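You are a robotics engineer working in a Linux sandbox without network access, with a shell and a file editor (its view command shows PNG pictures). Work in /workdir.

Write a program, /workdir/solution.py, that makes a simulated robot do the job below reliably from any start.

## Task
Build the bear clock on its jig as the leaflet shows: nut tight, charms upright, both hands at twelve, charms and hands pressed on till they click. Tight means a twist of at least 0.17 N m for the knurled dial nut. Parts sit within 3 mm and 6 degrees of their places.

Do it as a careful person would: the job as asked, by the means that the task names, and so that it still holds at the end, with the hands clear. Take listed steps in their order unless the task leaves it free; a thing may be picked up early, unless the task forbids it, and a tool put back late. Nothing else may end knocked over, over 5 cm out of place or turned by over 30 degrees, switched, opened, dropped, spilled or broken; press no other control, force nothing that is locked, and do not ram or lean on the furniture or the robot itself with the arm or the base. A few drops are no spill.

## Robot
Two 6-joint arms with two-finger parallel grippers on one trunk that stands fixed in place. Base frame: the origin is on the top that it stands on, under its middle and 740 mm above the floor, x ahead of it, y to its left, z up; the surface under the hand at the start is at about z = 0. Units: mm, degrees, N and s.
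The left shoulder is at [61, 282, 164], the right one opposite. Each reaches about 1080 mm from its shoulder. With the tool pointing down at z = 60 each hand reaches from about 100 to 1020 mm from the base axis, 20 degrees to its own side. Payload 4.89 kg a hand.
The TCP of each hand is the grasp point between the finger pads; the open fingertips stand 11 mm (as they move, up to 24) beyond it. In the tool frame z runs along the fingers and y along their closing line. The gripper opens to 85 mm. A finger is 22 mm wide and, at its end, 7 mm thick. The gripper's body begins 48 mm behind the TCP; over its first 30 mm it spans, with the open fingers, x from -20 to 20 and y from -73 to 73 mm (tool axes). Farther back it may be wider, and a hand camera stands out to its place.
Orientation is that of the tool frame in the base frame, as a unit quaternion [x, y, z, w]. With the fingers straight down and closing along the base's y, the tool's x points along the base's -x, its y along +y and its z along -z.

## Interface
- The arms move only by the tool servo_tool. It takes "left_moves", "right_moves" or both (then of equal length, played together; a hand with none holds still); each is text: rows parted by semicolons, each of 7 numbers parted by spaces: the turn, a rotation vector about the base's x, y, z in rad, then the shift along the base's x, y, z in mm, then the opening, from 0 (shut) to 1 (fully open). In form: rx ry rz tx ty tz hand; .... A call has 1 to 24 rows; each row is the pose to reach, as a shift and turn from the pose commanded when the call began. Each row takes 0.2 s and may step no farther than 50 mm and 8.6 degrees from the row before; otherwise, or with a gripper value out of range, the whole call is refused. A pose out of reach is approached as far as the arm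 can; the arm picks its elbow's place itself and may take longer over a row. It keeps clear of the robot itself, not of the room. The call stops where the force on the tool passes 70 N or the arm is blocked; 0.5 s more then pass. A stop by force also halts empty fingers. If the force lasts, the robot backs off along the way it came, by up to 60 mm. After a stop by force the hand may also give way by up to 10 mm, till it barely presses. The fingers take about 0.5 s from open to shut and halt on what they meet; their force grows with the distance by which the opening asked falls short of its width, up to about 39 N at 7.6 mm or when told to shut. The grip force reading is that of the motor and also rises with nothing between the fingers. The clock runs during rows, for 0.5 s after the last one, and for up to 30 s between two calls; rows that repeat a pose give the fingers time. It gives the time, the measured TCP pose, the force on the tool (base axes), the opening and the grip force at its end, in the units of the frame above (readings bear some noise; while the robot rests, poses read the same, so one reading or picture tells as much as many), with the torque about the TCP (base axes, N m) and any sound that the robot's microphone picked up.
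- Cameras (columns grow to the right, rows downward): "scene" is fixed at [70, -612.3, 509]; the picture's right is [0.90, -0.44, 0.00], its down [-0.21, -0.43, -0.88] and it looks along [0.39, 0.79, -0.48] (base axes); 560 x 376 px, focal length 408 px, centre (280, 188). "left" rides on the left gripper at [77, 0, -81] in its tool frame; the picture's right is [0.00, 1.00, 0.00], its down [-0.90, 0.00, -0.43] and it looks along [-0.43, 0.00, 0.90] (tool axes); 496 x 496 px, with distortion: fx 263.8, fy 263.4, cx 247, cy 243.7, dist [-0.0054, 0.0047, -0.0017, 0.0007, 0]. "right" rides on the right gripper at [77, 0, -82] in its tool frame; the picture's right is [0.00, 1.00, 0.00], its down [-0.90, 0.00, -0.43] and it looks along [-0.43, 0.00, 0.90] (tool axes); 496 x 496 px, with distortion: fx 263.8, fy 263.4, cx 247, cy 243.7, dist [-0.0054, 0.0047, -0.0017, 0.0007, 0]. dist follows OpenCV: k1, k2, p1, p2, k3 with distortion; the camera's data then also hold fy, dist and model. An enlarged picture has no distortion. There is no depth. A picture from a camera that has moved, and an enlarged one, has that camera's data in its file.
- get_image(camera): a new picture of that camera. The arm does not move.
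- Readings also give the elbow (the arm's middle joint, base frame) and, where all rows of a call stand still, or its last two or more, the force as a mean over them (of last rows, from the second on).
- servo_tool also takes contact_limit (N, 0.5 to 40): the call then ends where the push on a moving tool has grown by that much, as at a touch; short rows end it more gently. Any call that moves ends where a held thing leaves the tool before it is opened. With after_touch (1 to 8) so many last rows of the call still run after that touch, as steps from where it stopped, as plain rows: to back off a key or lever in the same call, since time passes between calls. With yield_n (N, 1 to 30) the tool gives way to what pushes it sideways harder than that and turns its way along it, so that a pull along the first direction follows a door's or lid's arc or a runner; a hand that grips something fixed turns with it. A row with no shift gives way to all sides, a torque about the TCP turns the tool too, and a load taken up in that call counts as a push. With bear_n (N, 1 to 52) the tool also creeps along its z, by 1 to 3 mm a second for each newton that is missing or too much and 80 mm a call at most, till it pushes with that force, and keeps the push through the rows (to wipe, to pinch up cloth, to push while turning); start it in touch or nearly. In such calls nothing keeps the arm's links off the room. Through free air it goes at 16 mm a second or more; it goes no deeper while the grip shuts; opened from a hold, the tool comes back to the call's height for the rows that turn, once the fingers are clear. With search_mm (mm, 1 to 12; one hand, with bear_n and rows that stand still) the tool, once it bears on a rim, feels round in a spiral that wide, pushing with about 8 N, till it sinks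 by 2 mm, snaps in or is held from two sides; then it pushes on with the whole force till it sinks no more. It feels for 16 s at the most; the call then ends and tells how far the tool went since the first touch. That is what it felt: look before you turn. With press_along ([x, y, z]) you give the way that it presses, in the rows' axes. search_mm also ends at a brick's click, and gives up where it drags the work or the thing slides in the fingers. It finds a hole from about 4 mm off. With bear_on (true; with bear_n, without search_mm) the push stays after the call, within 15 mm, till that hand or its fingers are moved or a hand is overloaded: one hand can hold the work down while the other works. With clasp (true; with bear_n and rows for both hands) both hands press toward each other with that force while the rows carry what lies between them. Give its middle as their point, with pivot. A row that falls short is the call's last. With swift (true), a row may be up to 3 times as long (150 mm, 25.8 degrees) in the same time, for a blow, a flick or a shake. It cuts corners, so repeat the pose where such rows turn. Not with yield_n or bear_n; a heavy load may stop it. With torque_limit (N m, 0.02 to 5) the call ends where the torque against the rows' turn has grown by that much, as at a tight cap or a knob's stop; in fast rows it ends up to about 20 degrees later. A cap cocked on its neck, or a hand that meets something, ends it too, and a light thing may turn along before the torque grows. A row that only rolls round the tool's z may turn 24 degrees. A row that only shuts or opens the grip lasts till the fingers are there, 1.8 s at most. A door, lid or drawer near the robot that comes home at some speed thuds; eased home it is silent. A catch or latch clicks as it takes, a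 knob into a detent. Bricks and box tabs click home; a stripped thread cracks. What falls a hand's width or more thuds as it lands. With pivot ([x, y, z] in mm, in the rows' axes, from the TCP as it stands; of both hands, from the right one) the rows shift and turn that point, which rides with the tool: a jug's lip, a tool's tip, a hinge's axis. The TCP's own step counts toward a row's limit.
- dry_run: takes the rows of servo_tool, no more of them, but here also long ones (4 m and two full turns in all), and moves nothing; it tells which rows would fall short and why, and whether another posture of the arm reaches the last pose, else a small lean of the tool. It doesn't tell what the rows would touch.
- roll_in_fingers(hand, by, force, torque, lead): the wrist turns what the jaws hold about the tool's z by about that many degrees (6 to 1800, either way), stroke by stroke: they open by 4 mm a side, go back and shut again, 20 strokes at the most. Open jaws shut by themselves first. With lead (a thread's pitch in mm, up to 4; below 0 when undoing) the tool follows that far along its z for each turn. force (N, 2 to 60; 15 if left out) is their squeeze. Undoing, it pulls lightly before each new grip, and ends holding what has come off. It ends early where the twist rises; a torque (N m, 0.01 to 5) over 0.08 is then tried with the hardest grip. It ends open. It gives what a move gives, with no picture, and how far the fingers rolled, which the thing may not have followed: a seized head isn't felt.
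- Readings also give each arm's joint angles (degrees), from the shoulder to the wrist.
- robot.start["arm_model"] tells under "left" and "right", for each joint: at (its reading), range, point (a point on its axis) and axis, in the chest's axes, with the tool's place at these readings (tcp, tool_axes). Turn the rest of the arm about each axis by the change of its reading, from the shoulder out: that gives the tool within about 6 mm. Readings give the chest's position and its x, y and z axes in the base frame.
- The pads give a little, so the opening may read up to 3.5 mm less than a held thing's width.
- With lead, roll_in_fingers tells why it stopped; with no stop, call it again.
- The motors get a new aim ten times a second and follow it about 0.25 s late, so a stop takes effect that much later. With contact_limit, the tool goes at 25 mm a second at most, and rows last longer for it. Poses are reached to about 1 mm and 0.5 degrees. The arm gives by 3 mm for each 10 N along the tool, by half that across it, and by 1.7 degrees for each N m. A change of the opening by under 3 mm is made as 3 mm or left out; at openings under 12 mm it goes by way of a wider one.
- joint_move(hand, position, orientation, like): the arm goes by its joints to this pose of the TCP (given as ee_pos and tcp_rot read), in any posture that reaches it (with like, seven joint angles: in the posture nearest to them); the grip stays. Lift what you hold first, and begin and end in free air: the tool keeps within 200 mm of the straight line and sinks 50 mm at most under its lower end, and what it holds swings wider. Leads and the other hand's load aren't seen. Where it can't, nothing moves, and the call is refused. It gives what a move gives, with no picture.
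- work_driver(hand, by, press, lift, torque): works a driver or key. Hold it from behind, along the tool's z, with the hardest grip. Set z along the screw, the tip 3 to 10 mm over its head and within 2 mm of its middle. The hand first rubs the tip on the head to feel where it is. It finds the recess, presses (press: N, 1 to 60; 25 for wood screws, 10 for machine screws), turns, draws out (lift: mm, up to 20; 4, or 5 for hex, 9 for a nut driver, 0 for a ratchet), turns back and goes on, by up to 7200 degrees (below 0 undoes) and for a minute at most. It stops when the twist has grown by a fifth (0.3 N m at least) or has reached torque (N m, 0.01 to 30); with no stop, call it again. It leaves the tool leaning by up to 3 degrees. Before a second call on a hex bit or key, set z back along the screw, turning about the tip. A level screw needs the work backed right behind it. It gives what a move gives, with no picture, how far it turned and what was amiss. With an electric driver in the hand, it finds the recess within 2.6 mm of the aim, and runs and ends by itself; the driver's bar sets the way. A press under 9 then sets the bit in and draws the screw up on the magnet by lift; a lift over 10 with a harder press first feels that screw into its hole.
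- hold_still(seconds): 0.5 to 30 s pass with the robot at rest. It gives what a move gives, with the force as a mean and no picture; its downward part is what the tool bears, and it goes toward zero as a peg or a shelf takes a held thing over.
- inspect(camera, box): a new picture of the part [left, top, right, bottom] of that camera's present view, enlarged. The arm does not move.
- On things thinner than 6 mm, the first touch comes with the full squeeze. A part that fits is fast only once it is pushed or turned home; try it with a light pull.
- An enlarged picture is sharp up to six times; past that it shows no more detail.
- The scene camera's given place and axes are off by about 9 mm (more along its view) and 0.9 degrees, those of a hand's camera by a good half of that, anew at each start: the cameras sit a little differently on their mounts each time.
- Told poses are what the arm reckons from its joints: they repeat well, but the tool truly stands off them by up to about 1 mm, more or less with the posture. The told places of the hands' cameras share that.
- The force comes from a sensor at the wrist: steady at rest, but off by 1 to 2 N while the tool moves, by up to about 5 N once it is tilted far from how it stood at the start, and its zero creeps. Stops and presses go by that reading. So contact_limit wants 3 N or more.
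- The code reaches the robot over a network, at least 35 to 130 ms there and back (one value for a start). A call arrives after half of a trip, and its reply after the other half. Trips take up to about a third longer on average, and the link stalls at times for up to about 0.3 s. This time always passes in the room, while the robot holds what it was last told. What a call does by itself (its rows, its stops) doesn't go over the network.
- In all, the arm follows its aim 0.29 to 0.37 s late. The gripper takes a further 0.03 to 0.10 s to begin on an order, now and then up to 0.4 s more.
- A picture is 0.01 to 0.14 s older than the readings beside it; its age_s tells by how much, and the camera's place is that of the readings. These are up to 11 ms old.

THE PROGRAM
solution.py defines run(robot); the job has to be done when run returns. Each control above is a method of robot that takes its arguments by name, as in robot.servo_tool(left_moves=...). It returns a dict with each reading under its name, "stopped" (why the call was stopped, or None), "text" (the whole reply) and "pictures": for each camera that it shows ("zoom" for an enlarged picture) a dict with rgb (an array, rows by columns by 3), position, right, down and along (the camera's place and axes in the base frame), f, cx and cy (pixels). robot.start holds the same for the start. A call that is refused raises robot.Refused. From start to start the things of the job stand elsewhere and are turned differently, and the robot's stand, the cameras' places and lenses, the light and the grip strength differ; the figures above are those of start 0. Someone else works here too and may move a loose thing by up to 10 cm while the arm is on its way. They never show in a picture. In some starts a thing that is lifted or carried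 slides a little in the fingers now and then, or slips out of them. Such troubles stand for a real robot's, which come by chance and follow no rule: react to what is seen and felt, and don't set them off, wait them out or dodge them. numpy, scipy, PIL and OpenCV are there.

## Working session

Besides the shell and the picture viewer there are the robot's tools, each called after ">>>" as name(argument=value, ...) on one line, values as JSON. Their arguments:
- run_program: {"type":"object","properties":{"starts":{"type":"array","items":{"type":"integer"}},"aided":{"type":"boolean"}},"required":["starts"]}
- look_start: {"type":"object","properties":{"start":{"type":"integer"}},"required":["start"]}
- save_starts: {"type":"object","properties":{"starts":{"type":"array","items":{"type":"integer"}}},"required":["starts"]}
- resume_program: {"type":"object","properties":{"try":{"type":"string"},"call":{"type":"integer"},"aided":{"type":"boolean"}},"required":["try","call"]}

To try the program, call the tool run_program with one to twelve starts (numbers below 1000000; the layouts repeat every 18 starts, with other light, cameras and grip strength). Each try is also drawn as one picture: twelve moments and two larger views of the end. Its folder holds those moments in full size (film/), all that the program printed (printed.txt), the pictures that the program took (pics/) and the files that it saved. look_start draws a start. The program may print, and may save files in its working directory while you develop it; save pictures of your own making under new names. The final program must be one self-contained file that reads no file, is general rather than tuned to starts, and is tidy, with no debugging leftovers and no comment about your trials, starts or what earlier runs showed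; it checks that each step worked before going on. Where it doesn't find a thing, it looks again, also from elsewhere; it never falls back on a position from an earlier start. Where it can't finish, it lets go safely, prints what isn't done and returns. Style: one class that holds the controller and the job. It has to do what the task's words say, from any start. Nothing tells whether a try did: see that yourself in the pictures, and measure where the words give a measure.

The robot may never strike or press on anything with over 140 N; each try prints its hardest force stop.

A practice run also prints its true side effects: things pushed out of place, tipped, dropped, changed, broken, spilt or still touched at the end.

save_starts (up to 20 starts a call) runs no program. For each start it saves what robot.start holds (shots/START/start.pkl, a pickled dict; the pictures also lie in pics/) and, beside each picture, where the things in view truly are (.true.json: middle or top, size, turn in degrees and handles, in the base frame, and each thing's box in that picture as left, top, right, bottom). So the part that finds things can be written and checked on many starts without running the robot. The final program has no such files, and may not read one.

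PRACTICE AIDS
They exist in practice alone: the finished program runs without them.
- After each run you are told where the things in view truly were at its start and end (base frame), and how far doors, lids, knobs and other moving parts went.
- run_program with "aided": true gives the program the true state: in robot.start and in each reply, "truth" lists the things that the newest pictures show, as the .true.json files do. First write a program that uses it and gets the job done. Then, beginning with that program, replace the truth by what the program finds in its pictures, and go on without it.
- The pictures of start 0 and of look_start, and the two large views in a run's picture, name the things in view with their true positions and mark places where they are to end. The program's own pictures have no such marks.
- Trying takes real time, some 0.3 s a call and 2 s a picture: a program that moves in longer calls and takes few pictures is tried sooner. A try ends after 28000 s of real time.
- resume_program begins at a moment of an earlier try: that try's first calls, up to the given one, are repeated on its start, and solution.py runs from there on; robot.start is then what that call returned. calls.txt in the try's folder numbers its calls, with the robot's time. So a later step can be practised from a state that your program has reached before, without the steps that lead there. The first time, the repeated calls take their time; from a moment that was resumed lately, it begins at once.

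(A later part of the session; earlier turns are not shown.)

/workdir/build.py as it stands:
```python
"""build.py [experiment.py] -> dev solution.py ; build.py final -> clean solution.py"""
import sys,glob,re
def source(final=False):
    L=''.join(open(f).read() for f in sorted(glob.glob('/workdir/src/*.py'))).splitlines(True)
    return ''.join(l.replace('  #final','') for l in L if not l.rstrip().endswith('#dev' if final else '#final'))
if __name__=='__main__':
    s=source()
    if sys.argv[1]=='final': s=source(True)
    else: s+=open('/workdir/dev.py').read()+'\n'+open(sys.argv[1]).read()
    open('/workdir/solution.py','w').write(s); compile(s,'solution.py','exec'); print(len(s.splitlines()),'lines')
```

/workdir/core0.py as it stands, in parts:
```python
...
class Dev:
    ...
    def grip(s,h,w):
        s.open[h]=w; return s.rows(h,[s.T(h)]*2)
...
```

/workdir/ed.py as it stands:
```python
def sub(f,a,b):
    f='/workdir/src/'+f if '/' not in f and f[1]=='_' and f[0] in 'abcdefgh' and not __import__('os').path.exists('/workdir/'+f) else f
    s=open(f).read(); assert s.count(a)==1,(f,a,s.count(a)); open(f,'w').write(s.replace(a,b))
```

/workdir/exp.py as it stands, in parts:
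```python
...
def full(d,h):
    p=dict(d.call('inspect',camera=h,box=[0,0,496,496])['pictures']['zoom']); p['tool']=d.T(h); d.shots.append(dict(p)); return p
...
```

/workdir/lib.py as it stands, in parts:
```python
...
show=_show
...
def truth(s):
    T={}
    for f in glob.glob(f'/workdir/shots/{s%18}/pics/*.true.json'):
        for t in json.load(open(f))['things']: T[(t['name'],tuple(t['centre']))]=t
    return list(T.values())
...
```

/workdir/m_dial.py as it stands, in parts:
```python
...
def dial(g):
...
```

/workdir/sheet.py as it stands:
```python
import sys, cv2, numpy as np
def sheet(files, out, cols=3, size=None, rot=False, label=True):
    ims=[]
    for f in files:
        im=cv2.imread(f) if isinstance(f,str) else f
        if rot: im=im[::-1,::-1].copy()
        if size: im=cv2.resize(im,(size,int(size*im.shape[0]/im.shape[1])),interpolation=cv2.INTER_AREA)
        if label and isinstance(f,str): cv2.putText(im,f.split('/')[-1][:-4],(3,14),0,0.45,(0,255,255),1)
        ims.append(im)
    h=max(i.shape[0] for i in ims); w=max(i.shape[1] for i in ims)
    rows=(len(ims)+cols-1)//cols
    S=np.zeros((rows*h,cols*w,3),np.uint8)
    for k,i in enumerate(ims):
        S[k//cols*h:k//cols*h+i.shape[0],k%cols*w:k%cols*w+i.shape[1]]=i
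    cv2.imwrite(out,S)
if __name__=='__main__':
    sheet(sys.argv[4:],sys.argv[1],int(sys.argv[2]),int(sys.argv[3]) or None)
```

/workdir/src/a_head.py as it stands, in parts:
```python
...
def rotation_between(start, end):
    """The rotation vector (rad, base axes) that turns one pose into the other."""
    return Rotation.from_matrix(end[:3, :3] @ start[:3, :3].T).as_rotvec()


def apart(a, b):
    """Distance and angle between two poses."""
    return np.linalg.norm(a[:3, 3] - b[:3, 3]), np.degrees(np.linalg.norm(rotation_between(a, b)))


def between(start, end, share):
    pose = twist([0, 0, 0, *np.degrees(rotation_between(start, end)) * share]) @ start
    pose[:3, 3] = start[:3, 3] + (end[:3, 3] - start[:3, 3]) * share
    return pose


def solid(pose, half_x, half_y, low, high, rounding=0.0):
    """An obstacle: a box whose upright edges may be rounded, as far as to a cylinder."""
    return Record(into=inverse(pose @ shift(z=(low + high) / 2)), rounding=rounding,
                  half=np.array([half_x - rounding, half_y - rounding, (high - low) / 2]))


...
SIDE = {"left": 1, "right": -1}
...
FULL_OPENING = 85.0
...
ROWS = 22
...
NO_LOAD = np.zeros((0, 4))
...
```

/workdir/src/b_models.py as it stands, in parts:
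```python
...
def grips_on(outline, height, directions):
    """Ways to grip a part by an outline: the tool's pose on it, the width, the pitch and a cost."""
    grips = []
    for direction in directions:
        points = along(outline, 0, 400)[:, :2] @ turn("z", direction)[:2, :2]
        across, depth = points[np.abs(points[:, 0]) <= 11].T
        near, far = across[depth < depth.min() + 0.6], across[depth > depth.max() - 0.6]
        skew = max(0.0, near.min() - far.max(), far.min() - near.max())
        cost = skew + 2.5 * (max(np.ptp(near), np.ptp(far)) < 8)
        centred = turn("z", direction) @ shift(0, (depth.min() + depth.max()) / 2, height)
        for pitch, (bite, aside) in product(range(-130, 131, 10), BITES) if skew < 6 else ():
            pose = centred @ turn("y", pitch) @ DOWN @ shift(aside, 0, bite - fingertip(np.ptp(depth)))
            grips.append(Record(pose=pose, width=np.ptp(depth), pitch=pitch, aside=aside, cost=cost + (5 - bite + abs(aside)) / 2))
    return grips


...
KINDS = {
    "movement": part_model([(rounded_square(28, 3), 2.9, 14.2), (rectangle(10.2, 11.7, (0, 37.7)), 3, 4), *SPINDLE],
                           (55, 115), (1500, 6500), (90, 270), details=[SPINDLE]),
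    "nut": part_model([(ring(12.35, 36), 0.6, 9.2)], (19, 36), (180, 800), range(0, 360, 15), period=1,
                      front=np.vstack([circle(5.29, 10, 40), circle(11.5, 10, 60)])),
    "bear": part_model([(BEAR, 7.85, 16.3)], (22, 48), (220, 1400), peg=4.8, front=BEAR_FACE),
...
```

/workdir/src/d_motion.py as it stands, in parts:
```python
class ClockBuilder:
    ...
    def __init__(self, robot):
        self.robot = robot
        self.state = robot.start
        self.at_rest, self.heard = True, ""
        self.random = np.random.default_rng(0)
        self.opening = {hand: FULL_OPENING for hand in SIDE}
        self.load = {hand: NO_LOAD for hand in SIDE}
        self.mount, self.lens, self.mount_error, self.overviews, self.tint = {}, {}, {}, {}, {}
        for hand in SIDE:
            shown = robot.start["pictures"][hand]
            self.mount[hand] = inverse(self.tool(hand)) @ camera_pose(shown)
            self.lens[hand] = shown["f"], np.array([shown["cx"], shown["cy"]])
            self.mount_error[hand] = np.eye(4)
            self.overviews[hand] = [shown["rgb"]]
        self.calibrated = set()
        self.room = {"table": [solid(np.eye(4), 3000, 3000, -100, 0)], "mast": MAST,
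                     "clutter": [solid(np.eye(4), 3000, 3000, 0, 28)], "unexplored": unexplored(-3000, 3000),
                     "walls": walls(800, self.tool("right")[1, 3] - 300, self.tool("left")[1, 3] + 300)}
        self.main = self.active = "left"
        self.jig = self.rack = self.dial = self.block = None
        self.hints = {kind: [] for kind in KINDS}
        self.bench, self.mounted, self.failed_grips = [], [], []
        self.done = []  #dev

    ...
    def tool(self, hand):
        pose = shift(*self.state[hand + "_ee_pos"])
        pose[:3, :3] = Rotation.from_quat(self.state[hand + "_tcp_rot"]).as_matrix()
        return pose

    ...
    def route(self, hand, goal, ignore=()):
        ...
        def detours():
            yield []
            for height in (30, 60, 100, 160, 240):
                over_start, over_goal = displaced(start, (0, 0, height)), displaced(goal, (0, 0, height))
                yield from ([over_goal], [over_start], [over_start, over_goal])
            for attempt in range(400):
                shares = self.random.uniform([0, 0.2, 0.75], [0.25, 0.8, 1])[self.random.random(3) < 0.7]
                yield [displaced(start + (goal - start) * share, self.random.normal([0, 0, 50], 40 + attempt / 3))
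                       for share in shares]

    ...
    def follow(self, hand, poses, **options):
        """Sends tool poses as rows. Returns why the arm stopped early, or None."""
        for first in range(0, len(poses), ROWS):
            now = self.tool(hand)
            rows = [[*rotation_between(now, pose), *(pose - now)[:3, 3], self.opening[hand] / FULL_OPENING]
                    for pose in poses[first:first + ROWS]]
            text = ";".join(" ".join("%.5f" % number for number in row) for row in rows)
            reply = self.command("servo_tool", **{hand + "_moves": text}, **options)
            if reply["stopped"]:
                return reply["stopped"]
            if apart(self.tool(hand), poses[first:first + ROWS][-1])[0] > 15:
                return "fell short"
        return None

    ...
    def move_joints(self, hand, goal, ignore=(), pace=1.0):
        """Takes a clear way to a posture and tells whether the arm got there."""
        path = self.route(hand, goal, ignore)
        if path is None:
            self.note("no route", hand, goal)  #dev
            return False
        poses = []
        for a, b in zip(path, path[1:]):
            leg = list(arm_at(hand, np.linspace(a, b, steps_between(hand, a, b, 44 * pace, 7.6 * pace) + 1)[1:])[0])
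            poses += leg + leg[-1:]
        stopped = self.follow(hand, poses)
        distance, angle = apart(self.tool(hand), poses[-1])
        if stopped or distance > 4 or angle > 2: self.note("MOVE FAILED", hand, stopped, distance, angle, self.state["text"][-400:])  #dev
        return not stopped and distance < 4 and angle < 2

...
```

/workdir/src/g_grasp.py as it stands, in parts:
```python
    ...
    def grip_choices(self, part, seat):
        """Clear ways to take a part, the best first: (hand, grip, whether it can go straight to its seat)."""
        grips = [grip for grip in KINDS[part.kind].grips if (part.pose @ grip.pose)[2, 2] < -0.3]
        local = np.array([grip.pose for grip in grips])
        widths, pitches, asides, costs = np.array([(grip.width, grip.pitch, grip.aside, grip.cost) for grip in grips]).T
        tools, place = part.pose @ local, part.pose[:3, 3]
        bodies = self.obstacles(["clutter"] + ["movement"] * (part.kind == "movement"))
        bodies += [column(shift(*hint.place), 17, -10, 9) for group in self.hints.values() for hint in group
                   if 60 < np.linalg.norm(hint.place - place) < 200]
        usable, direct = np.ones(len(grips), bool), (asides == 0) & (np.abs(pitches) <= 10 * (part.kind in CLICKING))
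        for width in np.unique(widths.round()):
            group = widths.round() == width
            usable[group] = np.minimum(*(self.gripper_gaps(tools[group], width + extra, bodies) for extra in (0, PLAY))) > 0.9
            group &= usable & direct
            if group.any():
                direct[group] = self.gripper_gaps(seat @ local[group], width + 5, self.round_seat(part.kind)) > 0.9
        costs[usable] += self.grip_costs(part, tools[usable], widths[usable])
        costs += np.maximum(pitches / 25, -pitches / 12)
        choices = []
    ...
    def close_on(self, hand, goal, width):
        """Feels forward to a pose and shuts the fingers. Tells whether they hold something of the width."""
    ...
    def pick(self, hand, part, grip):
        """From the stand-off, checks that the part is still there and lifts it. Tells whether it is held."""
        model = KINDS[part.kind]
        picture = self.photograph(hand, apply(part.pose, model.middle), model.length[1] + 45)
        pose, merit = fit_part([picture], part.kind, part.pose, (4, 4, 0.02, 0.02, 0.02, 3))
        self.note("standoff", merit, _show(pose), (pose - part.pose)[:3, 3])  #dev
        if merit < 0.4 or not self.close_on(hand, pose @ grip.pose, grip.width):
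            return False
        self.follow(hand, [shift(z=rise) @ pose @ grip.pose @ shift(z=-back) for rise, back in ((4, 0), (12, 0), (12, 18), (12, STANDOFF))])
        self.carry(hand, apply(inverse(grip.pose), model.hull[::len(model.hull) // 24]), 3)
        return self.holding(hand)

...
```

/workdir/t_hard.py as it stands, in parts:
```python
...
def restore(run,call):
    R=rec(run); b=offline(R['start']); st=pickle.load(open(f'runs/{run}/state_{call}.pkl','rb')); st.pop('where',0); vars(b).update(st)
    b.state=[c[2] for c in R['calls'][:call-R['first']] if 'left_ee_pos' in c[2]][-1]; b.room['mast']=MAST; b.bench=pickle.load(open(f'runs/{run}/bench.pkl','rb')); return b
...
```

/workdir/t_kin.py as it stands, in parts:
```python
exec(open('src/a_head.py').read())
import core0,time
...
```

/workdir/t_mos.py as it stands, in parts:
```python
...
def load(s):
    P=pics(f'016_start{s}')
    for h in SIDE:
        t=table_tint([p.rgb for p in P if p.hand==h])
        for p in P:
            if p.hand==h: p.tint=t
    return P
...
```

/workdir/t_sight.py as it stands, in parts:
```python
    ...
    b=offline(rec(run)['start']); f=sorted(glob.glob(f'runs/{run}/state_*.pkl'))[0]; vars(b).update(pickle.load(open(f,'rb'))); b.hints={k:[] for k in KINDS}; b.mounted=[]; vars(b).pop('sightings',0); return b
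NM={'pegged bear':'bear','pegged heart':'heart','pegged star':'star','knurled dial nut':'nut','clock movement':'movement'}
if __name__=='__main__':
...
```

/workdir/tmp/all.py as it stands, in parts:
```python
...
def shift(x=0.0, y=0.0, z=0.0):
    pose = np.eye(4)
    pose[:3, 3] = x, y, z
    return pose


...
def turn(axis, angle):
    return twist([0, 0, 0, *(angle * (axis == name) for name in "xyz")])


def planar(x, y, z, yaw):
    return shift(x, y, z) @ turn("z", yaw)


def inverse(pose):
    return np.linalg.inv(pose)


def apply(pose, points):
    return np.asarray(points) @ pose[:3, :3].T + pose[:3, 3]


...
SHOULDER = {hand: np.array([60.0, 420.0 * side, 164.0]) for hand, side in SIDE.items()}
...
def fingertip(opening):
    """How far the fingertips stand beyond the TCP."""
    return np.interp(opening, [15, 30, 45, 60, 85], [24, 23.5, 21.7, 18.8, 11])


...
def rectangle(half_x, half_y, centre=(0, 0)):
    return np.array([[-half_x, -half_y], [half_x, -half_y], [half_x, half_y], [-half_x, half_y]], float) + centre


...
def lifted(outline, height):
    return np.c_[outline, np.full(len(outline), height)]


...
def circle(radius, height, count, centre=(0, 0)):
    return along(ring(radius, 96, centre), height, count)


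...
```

```bash
cd /workdir && cat src/j_job.py dev.py e_job.py lib.py v.py t_hard.py
```

```text
    # ------------------------------------------------------------------------ the job

    def mount_movement(self):
        self.fit("movement", shift(z=NEST_FLOOR))
        del self.hints["movement"]
        self.room["movement"] = []
        self.room["spindle"] = [column(self.jig, 6, 0, NEST_FLOOR + 53), solid(self.jig, 28, 28, 0, NEST_FLOOR + 16)]

    def mount_nut(self):
        """Sets the nut on the thread and runs it down till it is tight on the dial."""
        hand = self.fit("nut", shift(z=THREAD))
        yaw, proud, tight = yaw_of(self.tool(hand) @ DOWN), THREAD, False
        for _ in range(10):
            tool = planar(*self.dial[:2, 3], DIAL_TOP + max(3.5, proud + 2.2) + fingertip(25), yaw) @ DOWN
            self.set_opening(hand, 38)
            self.slide(hand, tool, step=8, contact_limit=8)
            self.settle(hand, tool)
            reply = self.command("roll_in_fingers", hand=hand, by=-360 if tight else 720, force=15, torque=NUT_TORQUE, lead=1 - 2 * tight)
            self.note("rolled", self.tool(hand)[:3, 3], reply.get("fingers rolled"), reply["stopped"])  #dev
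            self.opening[hand] = self.width(hand)
            tight, proud = "torque asked" in str(reply["stopped"]) and not tight, proud - 2
            if tight:
                self.slide(hand, shift(z=STANDOFF) @ tool, step=12)
                _, pose = self.inspect_seat(hand, "nut", np.eye(4))
                proud = THREAD if pose is None else pose[2, 3] - DIAL_TOP
                if proud < 2:
                    self.mounted.append(("nut", np.eye(4)))
                    self.room["mounted"] = [column(self.dial, 12.5, 0, 10)]
                    del self.hints["nut"]
                    return
        raise RuntimeError("the nut does not come tight")

    def mount_part(self, kind, offset):
        self.fit(kind, offset)
        self.mounted.append((kind, offset))
        pose, (outline, _, top) = self.dial @ offset, KINDS[kind].layers[0]
        self.room["mounted"].append(column(pose, np.linalg.norm(outline, axis=1).max(), 0, top))

    def steps(self):
        yield "movement", self.mount_movement
        yield "dial", self.mount_dial
        yield "nut", self.mount_nut
        for first, kind in enumerate(("bear", "heart", "star")):
            for hour in range(first, 12, 3):
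                yield "%s at %d" % (kind, hour or 12), partial(self.mount_part, kind, shift(*hour_mark(hour), -7.5))
        yield "hour hand", partial(self.mount_part, "hour hand", shift(z=11.7))
        yield "minute hand", partial(self.mount_part, "minute hand", shift(z=21.5))

    def clear_away(self):
        """Lets go of whatever a hand still holds, and takes the hands away from the work."""
        hand = self.active
        if self.holding(hand):
            self.lower_till_borne(hand)
            self.let_go(hand)
            self.retreat(hand)
        self.park(hand)

    def build(self):
        """Does the job step by step and prints how it went."""
        steps = list(self.steps())
        if self.done: steps = steps[len(self.done):]  #dev
        try:
            if self.jig is None: self.survey()  #dev
            self.survey()  #final
            while steps:
                self.snap(steps[0][0]); self.tag = steps[0][0]  #dev
                steps[0][1]()
                self.done.append(steps[0][0])  #dev
                steps.pop(0)
            print("The clock is built.")
        except (RuntimeError, self.robot.Refused) as trouble:
            print("Stopped, as %s. Not done: %s." % (trouble, ", ".join(name for name, _ in steps)))
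        try:
            self.clear_away()
        except (RuntimeError, self.robot.Refused) as trouble:
            print("The hand stays where it is, as %s." % trouble)


def run(robot):
    ClockBuilder(robot).build()


# ---- development harness
import pickle as _pk, time as _tm, traceback as _tb, os as _os
np.set_printoptions(precision=2, suppress=True, linewidth=170)
class _Rec:
    def __init__(s, r):
        s.r = r; s.start = r.start; s.Refused = r.Refused; s.calls = []; s.n = s.first = 0; s.truth = r.start.get('truth')
    def __getattr__(s, name):
        def f(**k):
            s.n += 1
            try: rep = getattr(s.r, name)(**k)
            except s.Refused as e:
                s.calls.append((name, k, ('refused', str(e)))); raise
            lite = {a: b for a, b in rep.items() if a != 'pictures'}
            lite['pictures'] = {c: {a: (cv2.imencode('.png', np.asarray(b))[1] if a == 'rgb' else b) for a, b in p.items()} for c, p in (rep.get('pictures') or {}).items()}
            s.calls.append((name, k, lite)); return rep
        return f
def _note(self, *a):
    with open('log.txt', 'a') as f: print('%4d %6.1f' % (self.robot.n, self.state['clock']), *[round(float(x), 2) if isinstance(x, (float, np.floating)) else x for x in a], file=f)
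def _keep(self, p, target):
    p.tint = self.tint[p.hand]; p.call = self.robot.n; p.target = target; p.tag = getattr(self, 'tag', '')
    _PICS.append({k: v for k, v in vars(p).items() if k != 'rgb'})
def _snap(self, name):
    d = {k: v for k, v in vars(self).items() if k not in ('robot', 'state', 'overviews', 'bench', 'steps')}; d['where'] = self.tool(self.active)[:3, 3]
    if not _os.path.exists('bench.pkl'): _pk.dump([Record(**{k: (v.astype(np.float16) if k == 'colours' else v) for k, v in vars(p).items() if k not in ('smooth', 'fields', 'rgb')}) for p in self.bench], open('bench.pkl', 'wb'))
    _pk.dump(d, open('state_%d.pkl' % self.robot.n, 'wb')); self.note('=====', name)
_PICS = []
FIRST_CALL = 0
ClockBuilder.note = _note; ClockBuilder.keep = _keep; ClockBuilder.snap = _snap
def _dump(r):
    st = {a: b for a, b in r.start.items()}
    _pk.dump(dict(start=st, calls=r.calls, pics=_PICS, first=r.first), open('rec.pkl', 'wb'))
def _show(T): return '(%.1f %.1f %.1f yaw %.1f tilt %.1f)' % (*T[:3, 3], yaw_of(T), tilt_of(T))
def run(robot):
    r = _Rec(robot); t = _tm.process_time()
    try: experiment(r)
    except Exception:
        print(_tb.format_exc()[-900:])
    finally:
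        _dump(r); print('cpu %.0f s' % (_tm.process_time() - t))
def experiment(r):
    import glob
    b=ClockBuilder(r); b.tag='survey'
    if r.start['clock']>0:
        for f in sorted(glob.glob('/workdir/runs/*/log.txt'),reverse=True):
            hit=[l.split() for l in open(f) if '=====' in l and abs(float(l.split()[1])-r.start['clock'])<0.06]
            d=_os.path.dirname(f)
            if hit and (not RESUME or RESUME in d):
                st=_pk.load(open('%s/state_%s.pkl'%(d,hit[0][0]),'rb'))
                if 'where' in st and np.abs(st.pop('where')-r.start[st['active']+'_ee_pos']).max()>1: continue
                vars(b).update(st); b.bench=_pk.load(open(d+'/bench.pkl','rb')); r.n=r.first=int(hit[0][0]); print('from',d,hit[0]); break
        else: print('no state',r.start['clock']); return
        b.at_rest=False
        b.overviews={h:[np.full((64,64,3),np.exp([4.8+b.tint[h][0],4.8,4.8-b.tint[h][1]])-4,np.float32).repeat(40,0).repeat(40,1)] if h in b.tint else b.overviews[h] for h in SIDE}
    if UNTIL:
        every=list(b.steps()); b.steps=lambda: every[:UNTIL]
    b.build()
    print('done',len(b.done),'clock',b.state['clock'])
RESUME=None; UNTIL=0
"offline access: from lib import * gives the program's names and loaders"
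import sys,pickle,glob,json,time,os
sys.path.insert(0,'/workdir')
import build
exec(compile(build.source()+open('/workdir/dev.py').read(),'/workdir/tmp/all.py','exec'))
open('/workdir/tmp/all.py','w').write(build.source()+open('/workdir/dev.py').read())
from sheet import sheet
from scipy.optimize import least_squares
show=_show
def rec(run): return pickle.load(open(f'/workdir/runs/{run}/rec.pkl','rb'))
def pics(run,R=None):
    R=R or rec(run); out=[]
    for p in R['pics']:
        p=Record(**p); p.rgb=cv2.imdecode(R['calls'][p.call-1-R['first']][2]['pictures']['zoom']['rgb'],1); out.append(p)
    return out
def bgr(p): return p.rgb[...,::-1].copy()
class Fake:
    class Refused(Exception): pass
    def __init__(s,start): s.start=start; s.n=0
def offline(start):
    b=ClockBuilder(Fake(start)); b.note=lambda *a:print(*a); return b
def truth(s):
    T={}
    for f in glob.glob(f'/workdir/shots/{s%18}/pics/*.true.json'):
        for t in json.load(open(f))['things']: T[(t['name'],tuple(t['centre']))]=t
    return list(T.values())
def develop(run,tints=None):
    R=rec(run); P=pics(run,R)
    tints={h:table_tint([R['start']['pictures'][h]['rgb']]+[p.rgb for p in P if p.hand==h][:8]) for h in SIDE}
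    for p in P:
        if not hasattr(p,'joints'): p.joints={p.hand:joints_for(p.hand,p.tool)[0],OTHER[p.hand]:PARKED}
        p.colours=colours(p.rgb,getattr(p,'tint',tints[p.hand])); p.smooth=cv2.GaussianBlur(p.rgb.astype(np.float32),(0,0),0.8); p.robot=robot_mask(p); p.fields={}
    return P
def overlay(p,pts,im=None,col=(0,255,0)):
    im=bgr(p) if im is None else im
    for u in project(p,pts):
        if abs(u).max()<3000: cv2.circle(im,(int(round(u[0])),int(round(u[1]))),1,col,-1)
    return im
def bycall(run):
    return {p.call:p for p in develop(run)}
def drawfit(p,kind,T,im=None,col=(0,255,0)):
    m=KINDS[kind]; return overlay(p,apply(T,np.vstack([contour_edges(p,s,T)[:,:3] for s in [m]+m.details]+[m.front[:,:3]])),im,col)
"v.py run call... : sheet of the program's pictures"
from lib import *
P={p.call:p for p in pics(sys.argv[1])}
ims=[bgr(P[int(c)]) for c in sys.argv[2:]]
sheet(ims,'tmp/a.png',min(len(ims),4),360)
from lib import *
from collections import Counter
def restore(run,call):
    R=rec(run); b=offline(R['start']); st=pickle.load(open(f'runs/{run}/state_{call}.pkl','rb')); st.pop('where',0); vars(b).update(st)
    b.state=[c[2] for c in R['calls'][:call-R['first']] if 'left_ee_pos' in c[2]][-1]; b.room['mast']=MAST; b.bench=pickle.load(open(f'runs/{run}/bench.pkl','rb')); return b
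def exam(run,b,kind,call):
    P=[p for p in develop(run) if p.call<=call][-2:]; views=[]
    for p in P:
        s=sorted(b.sightings(p,kind),key=lambda s:np.linalg.norm(s.place-p.target)); views+=[(p,s[0].outline)] if s else []
    pose,m=b.recognise(kind,P,views,P[-1].target); g=b.floating(kind,pose)
    return Record(kind=kind,pose=shift(z=-g*(g<2.5))@pose,pictures=P,relayed=False)
if __name__=='__main__':
  if not os.path.exists('tmp/hard.pkl'):
    C=[]
    for run,st,kind,call in (('024_start7',398,'bear',442),('024_start17',510,'heart',539),('024_start5',526,'star',532)):
        b=restore(run,st); p=exam(run,b,kind,call); p.pictures=[]; C.append((run,st,p))
    pickle.dump(C,open('tmp/hard.pkl','wb'))
  for run,st,part in pickle.load(open('tmp/hard.pkl','rb')):
    b=restore(run,st); print(run,part.kind,show(part.pose),part.pose[:3,2].round(2)); m=KINDS[part.kind]
    for ign in (['clutter'],['clutter','dial','mounted']):
      bodies=b.obstacles(ign)
      for roll,off in ((0,0),(0,6),(15,0),(15,6),(30,0),(30,6)):
        res=Counter()
        for sr,so in {(roll,off),(-roll,off),(roll,-off),(-roll,-off)}:
          G=[g for g in m.grips if (part.pose@g.pose)[2,2]<-.3]
          for w in {round(g.width) for g in G}:
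            H=[g for g in G if round(g.width)==w]; tip=shift(z=fingertip(w)-4)
            T=np.array([part.pose@g.pose@tip@turn('x',sr)@shift(so)@inverse(tip) for g in H])
            ok=np.minimum(*(b.gripper_gaps(T,w+e,bodies) for e in (0,PLAY)))>.9
            res['free']+=ok.sum()
            for h in SIDE:
              if ok.any():
                c=np.min([b.clearance(h,joints_for(h,T[ok]@shift(z=-d)),bodies,w+PLAY,NO_LOAD) for d in (0,40)],0)>.7
                res[h]+=c.sum()
                if c.any(): res[h+' lean']=min(res[h+' lean'] or 99,int(np.degrees(np.arccos(-T[ok][c][:,2,2].min())))+1)
        print('  ',len(ign),roll,off,{k:int(v) for k,v in res.items()})
```

```bash
cd /workdir && cat t_hard2.py; ls runs | tail -30; python3 - <<'E'
import json,glob
f=sorted(glob.glob('/workdir/shots/17/pics/*.true.json'))[0]
print(json.dumps(json.load(open(f))['things'][:6])[:1800])
E
```

```text
from t_hard import *
C=pickle.load(open('tmp/hard.pkl','rb'))
rng=np.random.default_rng(1)
def lying(b,kind,x,y,yaw,tilt,az):
    T=shift(x,y)@turn('z',az)@turn('x',tilt)@turn('z',yaw-az)@shift(*-KINDS[kind].middle); T=shift(z=40)@T
    return Record(kind=kind,pose=shift(z=-apply(T,KINDS[kind].hull)[:,2].min())@T,pictures=[],relayed=False)
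def report(b,part):
    t=time.time(); N=[]; b.note=lambda *a:N.append(a)
    got=[c for _,c in zip(range(3),b.grip_choices(part,b.dial@shift(86,0,-7.5)))]
    print(part.kind,show(part.pose),'%.1fs'%(time.time()-t),[(h,s,g.pitch,g.aside,round(float(n[4]),1)) for (h,g,s),n in zip(got,N)])
for run,st,part in C: report(restore(run,st),part)
b=restore('024_start6',158); b.room['spindle']=[]
for x,y,yaw in ((89,581,-19),(141,509,-149),(193,404,-73),(156,676,30)):
    for tilt,az in ((0,0),(35,0),(35,120),(35,240)): report(b,lying(b,'bear',x,y,yaw,tilt,az))
018_start35
019_start36
019_start39
019_start40
019_start43
019_start44
019_start49
019_start53
020_start12
020_start5
021_start0
021_start1
021_start12
021_start5
021_start6
021_start7
022_start8
023_start0
023_start21
023_start3
023_start8
024_start0
024_start1
024_start12
024_start17
024_start3
024_start5
024_start6
024_start7
025_start6
[{"name": "clock movement", "centre": [480.0, 359.0, 27.0], "size": [56.0, 78.0, 53.0], "yaw": -103.0, "tilt": 0, "foot_top_z": [0.0, 53.0], "box": [59, 106, 108, 171]}, {"name": "bear dial", "centre": [306.0, 594.0, 65.0], "size": [216.0, 222.0, 9.0], "yaw": -124.0, "tilt": 0, "foot_top_z": [60.0, 69.0], "box": [115, -13, 372, 113]}, {"name": "knurled dial nut", "centre": [521.0, 132.0, 5.0], "size": [25.0, 25.0, 10.0], "yaw": -49.0, "tilt": 0, "foot_top_z": [0.0, 10.0]}, {"name": "pegged bear", "centre": [340.0, 228.0, 9.0], "size": [32.0, 26.0, 17.0], "yaw": 57.0, "tilt": 0, "foot_top_z": [0.0, 17.0]}, {"name": "pegged bear", "centre": [230.0, 113.0, 16.0], "size": [32.0, 26.0, 17.0], "yaw": -85.0, "tilt": 0, "foot_top_z": [7.0, 24.0]}, {"name": "pegged bear", "centre": [102.0, 213.0, 9.0], "size": [32.0, 26.0, 17.0], "yaw": -107.0, "tilt": 0, "foot_top_z": [0.0, 17.0]}]
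```

```bash
cd /workdir && cp -r src tmp/src_024b && python3 - <<'E'
from ed import sub
S='/workdir/src/'
sub(S+'a_head.py','''def solid(pose,''','''def line_between(start, end, step, angle):
    """Poses on the straight way to the end, no farther apart than the step and the angle."""
    count = int(max(np.divide(apart(start, end), (step, angle)))) + 1
    return [between(start, end, (index + 1) / count) for index in range(count)]


def solid(pose,''')
sub(S+'d_motion.py','''        for first in range(0, len(poses), ROWS):
            now = self.tool(hand)
            rows = [[*rotation_between(now, pose), *(pose - now)[:3, 3], self.opening[hand] / FULL_OPENING]
                    for pose in poses[first:first + ROWS]]
''','''        while poses:
            now = self.tool(hand)
            poses = line_between(now, poses[0], 48, 8.3) + poses[1:]
            sent, poses = poses[:ROWS], poses[ROWS:]
            rows = [[*rotation_between(now, pose), *(pose - now)[:3, 3], self.opening[hand] / FULL_OPENING] for pose in sent]
''')
sub(S+'d_motion.py','''            if apart(self.tool(hand), poses[first:first + ROWS][-1])[0] > 15:
''','''            distance, angle = apart(self.tool(hand), sent[-1])
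            if distance > 15 or angle > 5:
''')
sub(S+'d_motion.py','''        now = self.tool(hand)
        distance, angle = apart(now, goal)
        count = int(max(distance / step, angle / 6)) + 1
        poses = [between(now, goal, (row + 1) / count) for row in range(count)]
        return self.follow(hand, poses + [goal] * rest, **options)
''','''        return self.follow(hand, line_between(self.tool(hand), goal, step, 6) + [goal] * rest, **options)
''')
sub(S+'d_motion.py','''            for attempt in range(400):
''','''            for attempt in range(400):
                if attempt == 100:
                    yield from (self.trail[hand][:count] for count in range(1, len(self.trail[hand]) + 1))
''')
sub(S+'d_motion.py','''        poses = []
        for a, b in zip(path, path[1:]):
''','''        poses, self.trail[hand] = [], (path[-2::-1] + self.trail[hand])[:20]
        for a, b in zip(path, path[1:]):
''')
sub(S+'d_motion.py','''        self.load = {hand: NO_LOAD for hand in SIDE}
''','''        self.load = {hand: NO_LOAD for hand in SIDE}
        self.trail = {hand: [] for hand in SIDE}
''')
E
grep -n "no route\|Stopped" runs/024_start12/log.txt runs/024_start12/printed.txt | head; tail -8 runs/024_start12/log.txt
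```

```text
runs/024_start12/log.txt:8:  54   90.5 no route right [ 90. -22.  57.  35.  90.   0.]
runs/024_start12/log.txt:9:  55   93.5 no route right [ 90. -22.  57.  35.  90.   0.]
runs/024_start12/printed.txt:1:Stopped, as the right arm finds no way out of the work area. Not done: movement, dial, nut, bear at 12, bear at 3, bear at 6, bear at 9, heart at 1, heart at 4, heart at 7, heart at 10, star at 2, star at 5, star at 8, star at 11, hour hand, minute hand.
  19   28.4 calibrated left 0.68 (303.7 358.5 0.0 yaw 0.0 tilt 0.0) [-5.15  2.74 -3.25]
  37   52.6 leaflet 0.72 (592.0 284.0 0.0 yaw -82.0 tilt 0.0)
  37   52.6 dial [np.float64(1.72), 0.0, 0.0] (309.8 621.0 69.8 yaw -59.3 tilt 0.1)
  37   52.6 rack 1.15 (283.5 84.1 0.0 yaw 90.0 tilt 0.0)
  54   90.5 calibrated right 0.68 (304.2 359.3 0.0 yaw -90.1 tilt 0.0) [-2.86  0.1  -2.77]
  54   90.5 ===== movement
  54   90.5 no route right [ 90. -22.  57.  35.  90.   0.]
  55   93.5 no route right [ 90. -22.  57.  35.  90.   0.]
```

```bash
cd /workdir && python3 - <<'E'
from ed import sub
S='/workdir/src/'
sub(S+'b_models.py','''            grips.append(Record(pose=pose, width=np.ptp(depth), pitch=pitch, aside=aside, cost=cost + (5 - bite + abs(aside)) / 2))
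    return grips
''','''            grips.append(Record(pose=pose, approach=pose, width=np.ptp(depth), pitch=pitch, plain=aside == 0,
                                cost=cost + (5 - bite + abs(aside)) / 2))
    return grips


def askew(grip, roll):
    """The grip, approached with the pads off the part's plane by an angle: shutting them rights the part."""
    pads = shift(z=fingertip(grip.width) - 4)
    return Record(**{**vars(grip), "approach": grip.pose @ pads @ turn("x", roll) @ inverse(pads), "plain": False})
''')
sub(S+'g_grasp.py','''        """Clear ways to take a part, the best first: (hand, grip, whether it can go straight to its seat)."""
        grips = [grip for grip in KINDS[part.kind].grips if (part.pose @ grip.pose)[2, 2] < -0.3]
        local = np.array([grip.pose for grip in grips])
        widths, pitches, asides, costs = np.array([(grip.width, grip.pitch, grip.aside, grip.cost) for grip in grips]).T
''','''        """Clear ways to take a part, the best first: (hand, grip, whether it can go straight to its seat)."""
        grips = [grip for grip in KINDS[part.kind].grips if (part.pose @ grip.pose)[2, 2] < -0.3]
        yield from self.clear_grips(part, seat, grips)
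        for roll in (14, 26):
            yield from self.clear_grips(part, seat, [askew(grip, side * roll) for grip in grips if grip.plain for side in (1, -1)])

    def clear_grips(self, part, seat, grips):
        local = np.array([grip.approach for grip in grips])
        widths, pitches, plain, costs = np.array([(grip.width, grip.pitch, grip.plain, grip.cost) for grip in grips]).T
''')
sub(S+'g_grasp.py','(asides == 0) & (','(plain > 0) & (')
sub(S+'g_grasp.py','''not self.close_on(hand, pose @ grip.pose, grip.width):
            return False
        self.follow(hand, [shift(z=rise) @ pose @ grip.pose @ shift''','''not self.close_on(hand, pose @ grip.approach, grip.width):
            return False
        self.follow(hand, [shift(z=rise) @ pose @ grip.approach @ shift''')
E
cat > t_hard3.py <<'E'
from t_hard import *
C=pickle.load(open('tmp/hard.pkl','rb'))
def lying(b,kind,x,y,yaw,tilt,az):
    T=shift(x,y)@turn('z',az)@turn('x',tilt)@turn('z',yaw-az)@shift(*-KINDS[kind].middle); T=shift(z=40)@T
    return Record(kind=kind,pose=shift(z=-apply(T,KINDS[kind].hull)[:,2].min())@T,pictures=[],relayed=False)
def report(b,part,extra=''):
    t=time.time(); N=[]; b.note=lambda *a:N.append(a)
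    got=[c for _,c in zip(range(2),b.grip_choices(part,b.dial@shift(86,0,-7.5)))]
    print(part.kind,show(part.pose),extra,'%.1fs'%(time.time()-t),[(h,s,g.pitch,round(apart(g.pose,g.approach)[1]),round(float(n[4]),1)) for (h,g,s),n in zip(got,N)])
if __name__=='__main__':
  for run,st,part in C: report(restore(run,st),part)
  b=restore('024_start6',158); b.room['spindle']=[]; print(show(b.jig),b.calibrated)
  for x,y,yaw in ((89,581,-19),(141,509,-149),(193,404,-73)):
    for tilt,az in ((0,0),(31,0),(31,120),(31,240)): report(b,lying(b,'bear',x,y,yaw,tilt,az),az)
E
export OMP_NUM_THREADS=1; time python3 t_hard3.py
```

```text
bear (180.1 463.4 7.5 yaw -85.6 tilt 0.0)  2.2s [('left', False, 40, 0, 31.6), ('left', False, -30, 0, 31.9)]
heart (189.2 334.9 2.6 yaw 32.3 tilt 29.9)  4.4s []
star (229.0 488.8 0.0 yaw 0.6 tilt 0.0)  1.1s [('right', False, -10, 0, 22.9), ('right', False, 10, 0, 23.1)]
(254.2 810.8 0.0 yaw -90.0 tilt 0.0) {'left', 'right'}
bear (89.0 581.0 0.0 yaw -19.0 tilt 0.0) 0 0.8s [('left', False, 30, 0, 25.0), ('left', False, -20, 0, 25.4)]
bear (89.0 587.2 2.3 yaw -19.0 tilt 31.0) 0 0.8s [('left', False, 60, 0, 28.0), ('left', False, 60, 0, 28.6)]
bear (83.6 577.9 3.1 yaw -19.0 tilt 31.0) 120 0.4s [('left', True, 0, 0, 20.8), ('left', True, 0, 0, 20.8)]
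bear (94.4 577.9 2.4 yaw -19.0 tilt 31.0) 240 0.4s [('left', True, 0, 0, 18.6), ('left', True, 0, 0, 23.5)]
bear (141.0 509.0 0.0 yaw -149.0 tilt 0.0) 0 0.3s [('left', False, 40, 0, 36.4), ('left', False, 40, 0, 38.0)]
bear (141.0 515.2 2.8 yaw -149.0 tilt 31.0) 0 0.9s []
bear (135.6 505.9 2.5 yaw -149.0 tilt 31.0) 120 0.3s [('left', False, 0, 0, 34.5), ('left', False, 0, 0, 34.6)]
bear (146.4 505.9 2.4 yaw -149.0 tilt 31.0) 240 1.1s []
bear (193.0 404.0 0.0 yaw -73.0 tilt 0.0) 0 0.3s [('right', False, 20, 0, 21.1), ('right', False, -20, 0, 21.6)]
bear (193.0 410.2 2.4 yaw -73.0 tilt 31.0) 0 0.3s [('right', False, 10, 0, 20.4), ('right', False, 10, 0, 21.3)]
bear (187.6 400.9 2.4 yaw -73.0 tilt 31.0) 120 0.2s [('right', False, 30, 0, 25.5), ('right', False, 30, 0, 25.6)]
bear (198.4 400.9 2.5 yaw -73.0 tilt 31.0) 240 0.4s [('right', False, -40, 0, 32.4), ('right', False, -50, 0, 32.7)]
real	0m15.686s
user	0m15.095s
sys	0m0.195s
```

```bash
cd /workdir && cat > t_lay.py <<'E'
from lib import *
# plan view of every layout from the true places
ims=[]
for s in range(18):
    T=truth(s); im=np.full((330,560,3),255,np.uint8)
    def P(x,y): return int(420-y*.36), int(270-x*.36)
    for h in SHOULDER.values(): cv2.circle(im,P(*h[:2]),int(77*.36),(0,0,0),1)
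    for t in T:
        n=t['name']; c=t['centre']; sz=t['size']
        col={'pegged bear':(0,60,150),'pegged heart':(200,0,255),'pegged star':(255,100,0)}.get(n,(90,90,90))
        pts=np.array([P(*p[:2]) for p in apply(planar(c[0],c[1],0,t['yaw']),lifted(rectangle(sz[0]/2,sz[1]/2),0))])
        cv2.polylines(im,[pts],True,col,1)
        if t.get('tilt',0)>10: cv2.putText(im,str(int(t['tilt'])),P(*c[:2]),0,.35,col)
    cv2.putText(im,str(s),(5,20),0,.7,(0,0,0)); ims.append(im)
for k in (0,1): cv2.imwrite('tmp/lay%d.png'%k,np.vstack([np.hstack(ims[9*k+3*r:9*k+3*r+3]) for r in range(3)]))
E
python3 t_lay.py; python3 -c "
from lib import *
for t in truth(6): print(t['name'],t['centre'],t['yaw'],t['tilt'])"
```

```text
clock movement [449.0, 711.0, 27.0] -132.0 0
bear dial [320.0, 1053.0, 65.0] -80.0 0
knurled dial nut [425.0, 622.0, 5.0] -57.0 0
pegged bear [156.0, 676.0, 9.0] 30.0 0
pegged bear [89.0, 581.0, 9.0] -19.0 0
pegged bear [141.0, 509.0, 10.0] -149.0 31
pegged bear [193.0, 404.0, 9.0] -73.0 0
pegged heart [534.0, 485.0, 9.0] -2.0 0
pegged heart [414.0, 525.0, 9.0] 158.0 0
pegged heart [481.0, 439.0, 9.0] 150.0 0
pegged heart [281.0, 337.0, 9.0] -79.0 0
pegged star [432.0, 834.0, 9.0] -108.0 0
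pegged star [429.0, 341.0, 9.0] -53.0 0
pegged star [354.0, 561.0, 9.0] -65.0 0
pegged star [368.0, 656.0, 9.0] 94.0 0
hour hand [507.0, 527.0, 5.0] -77.0 0
```

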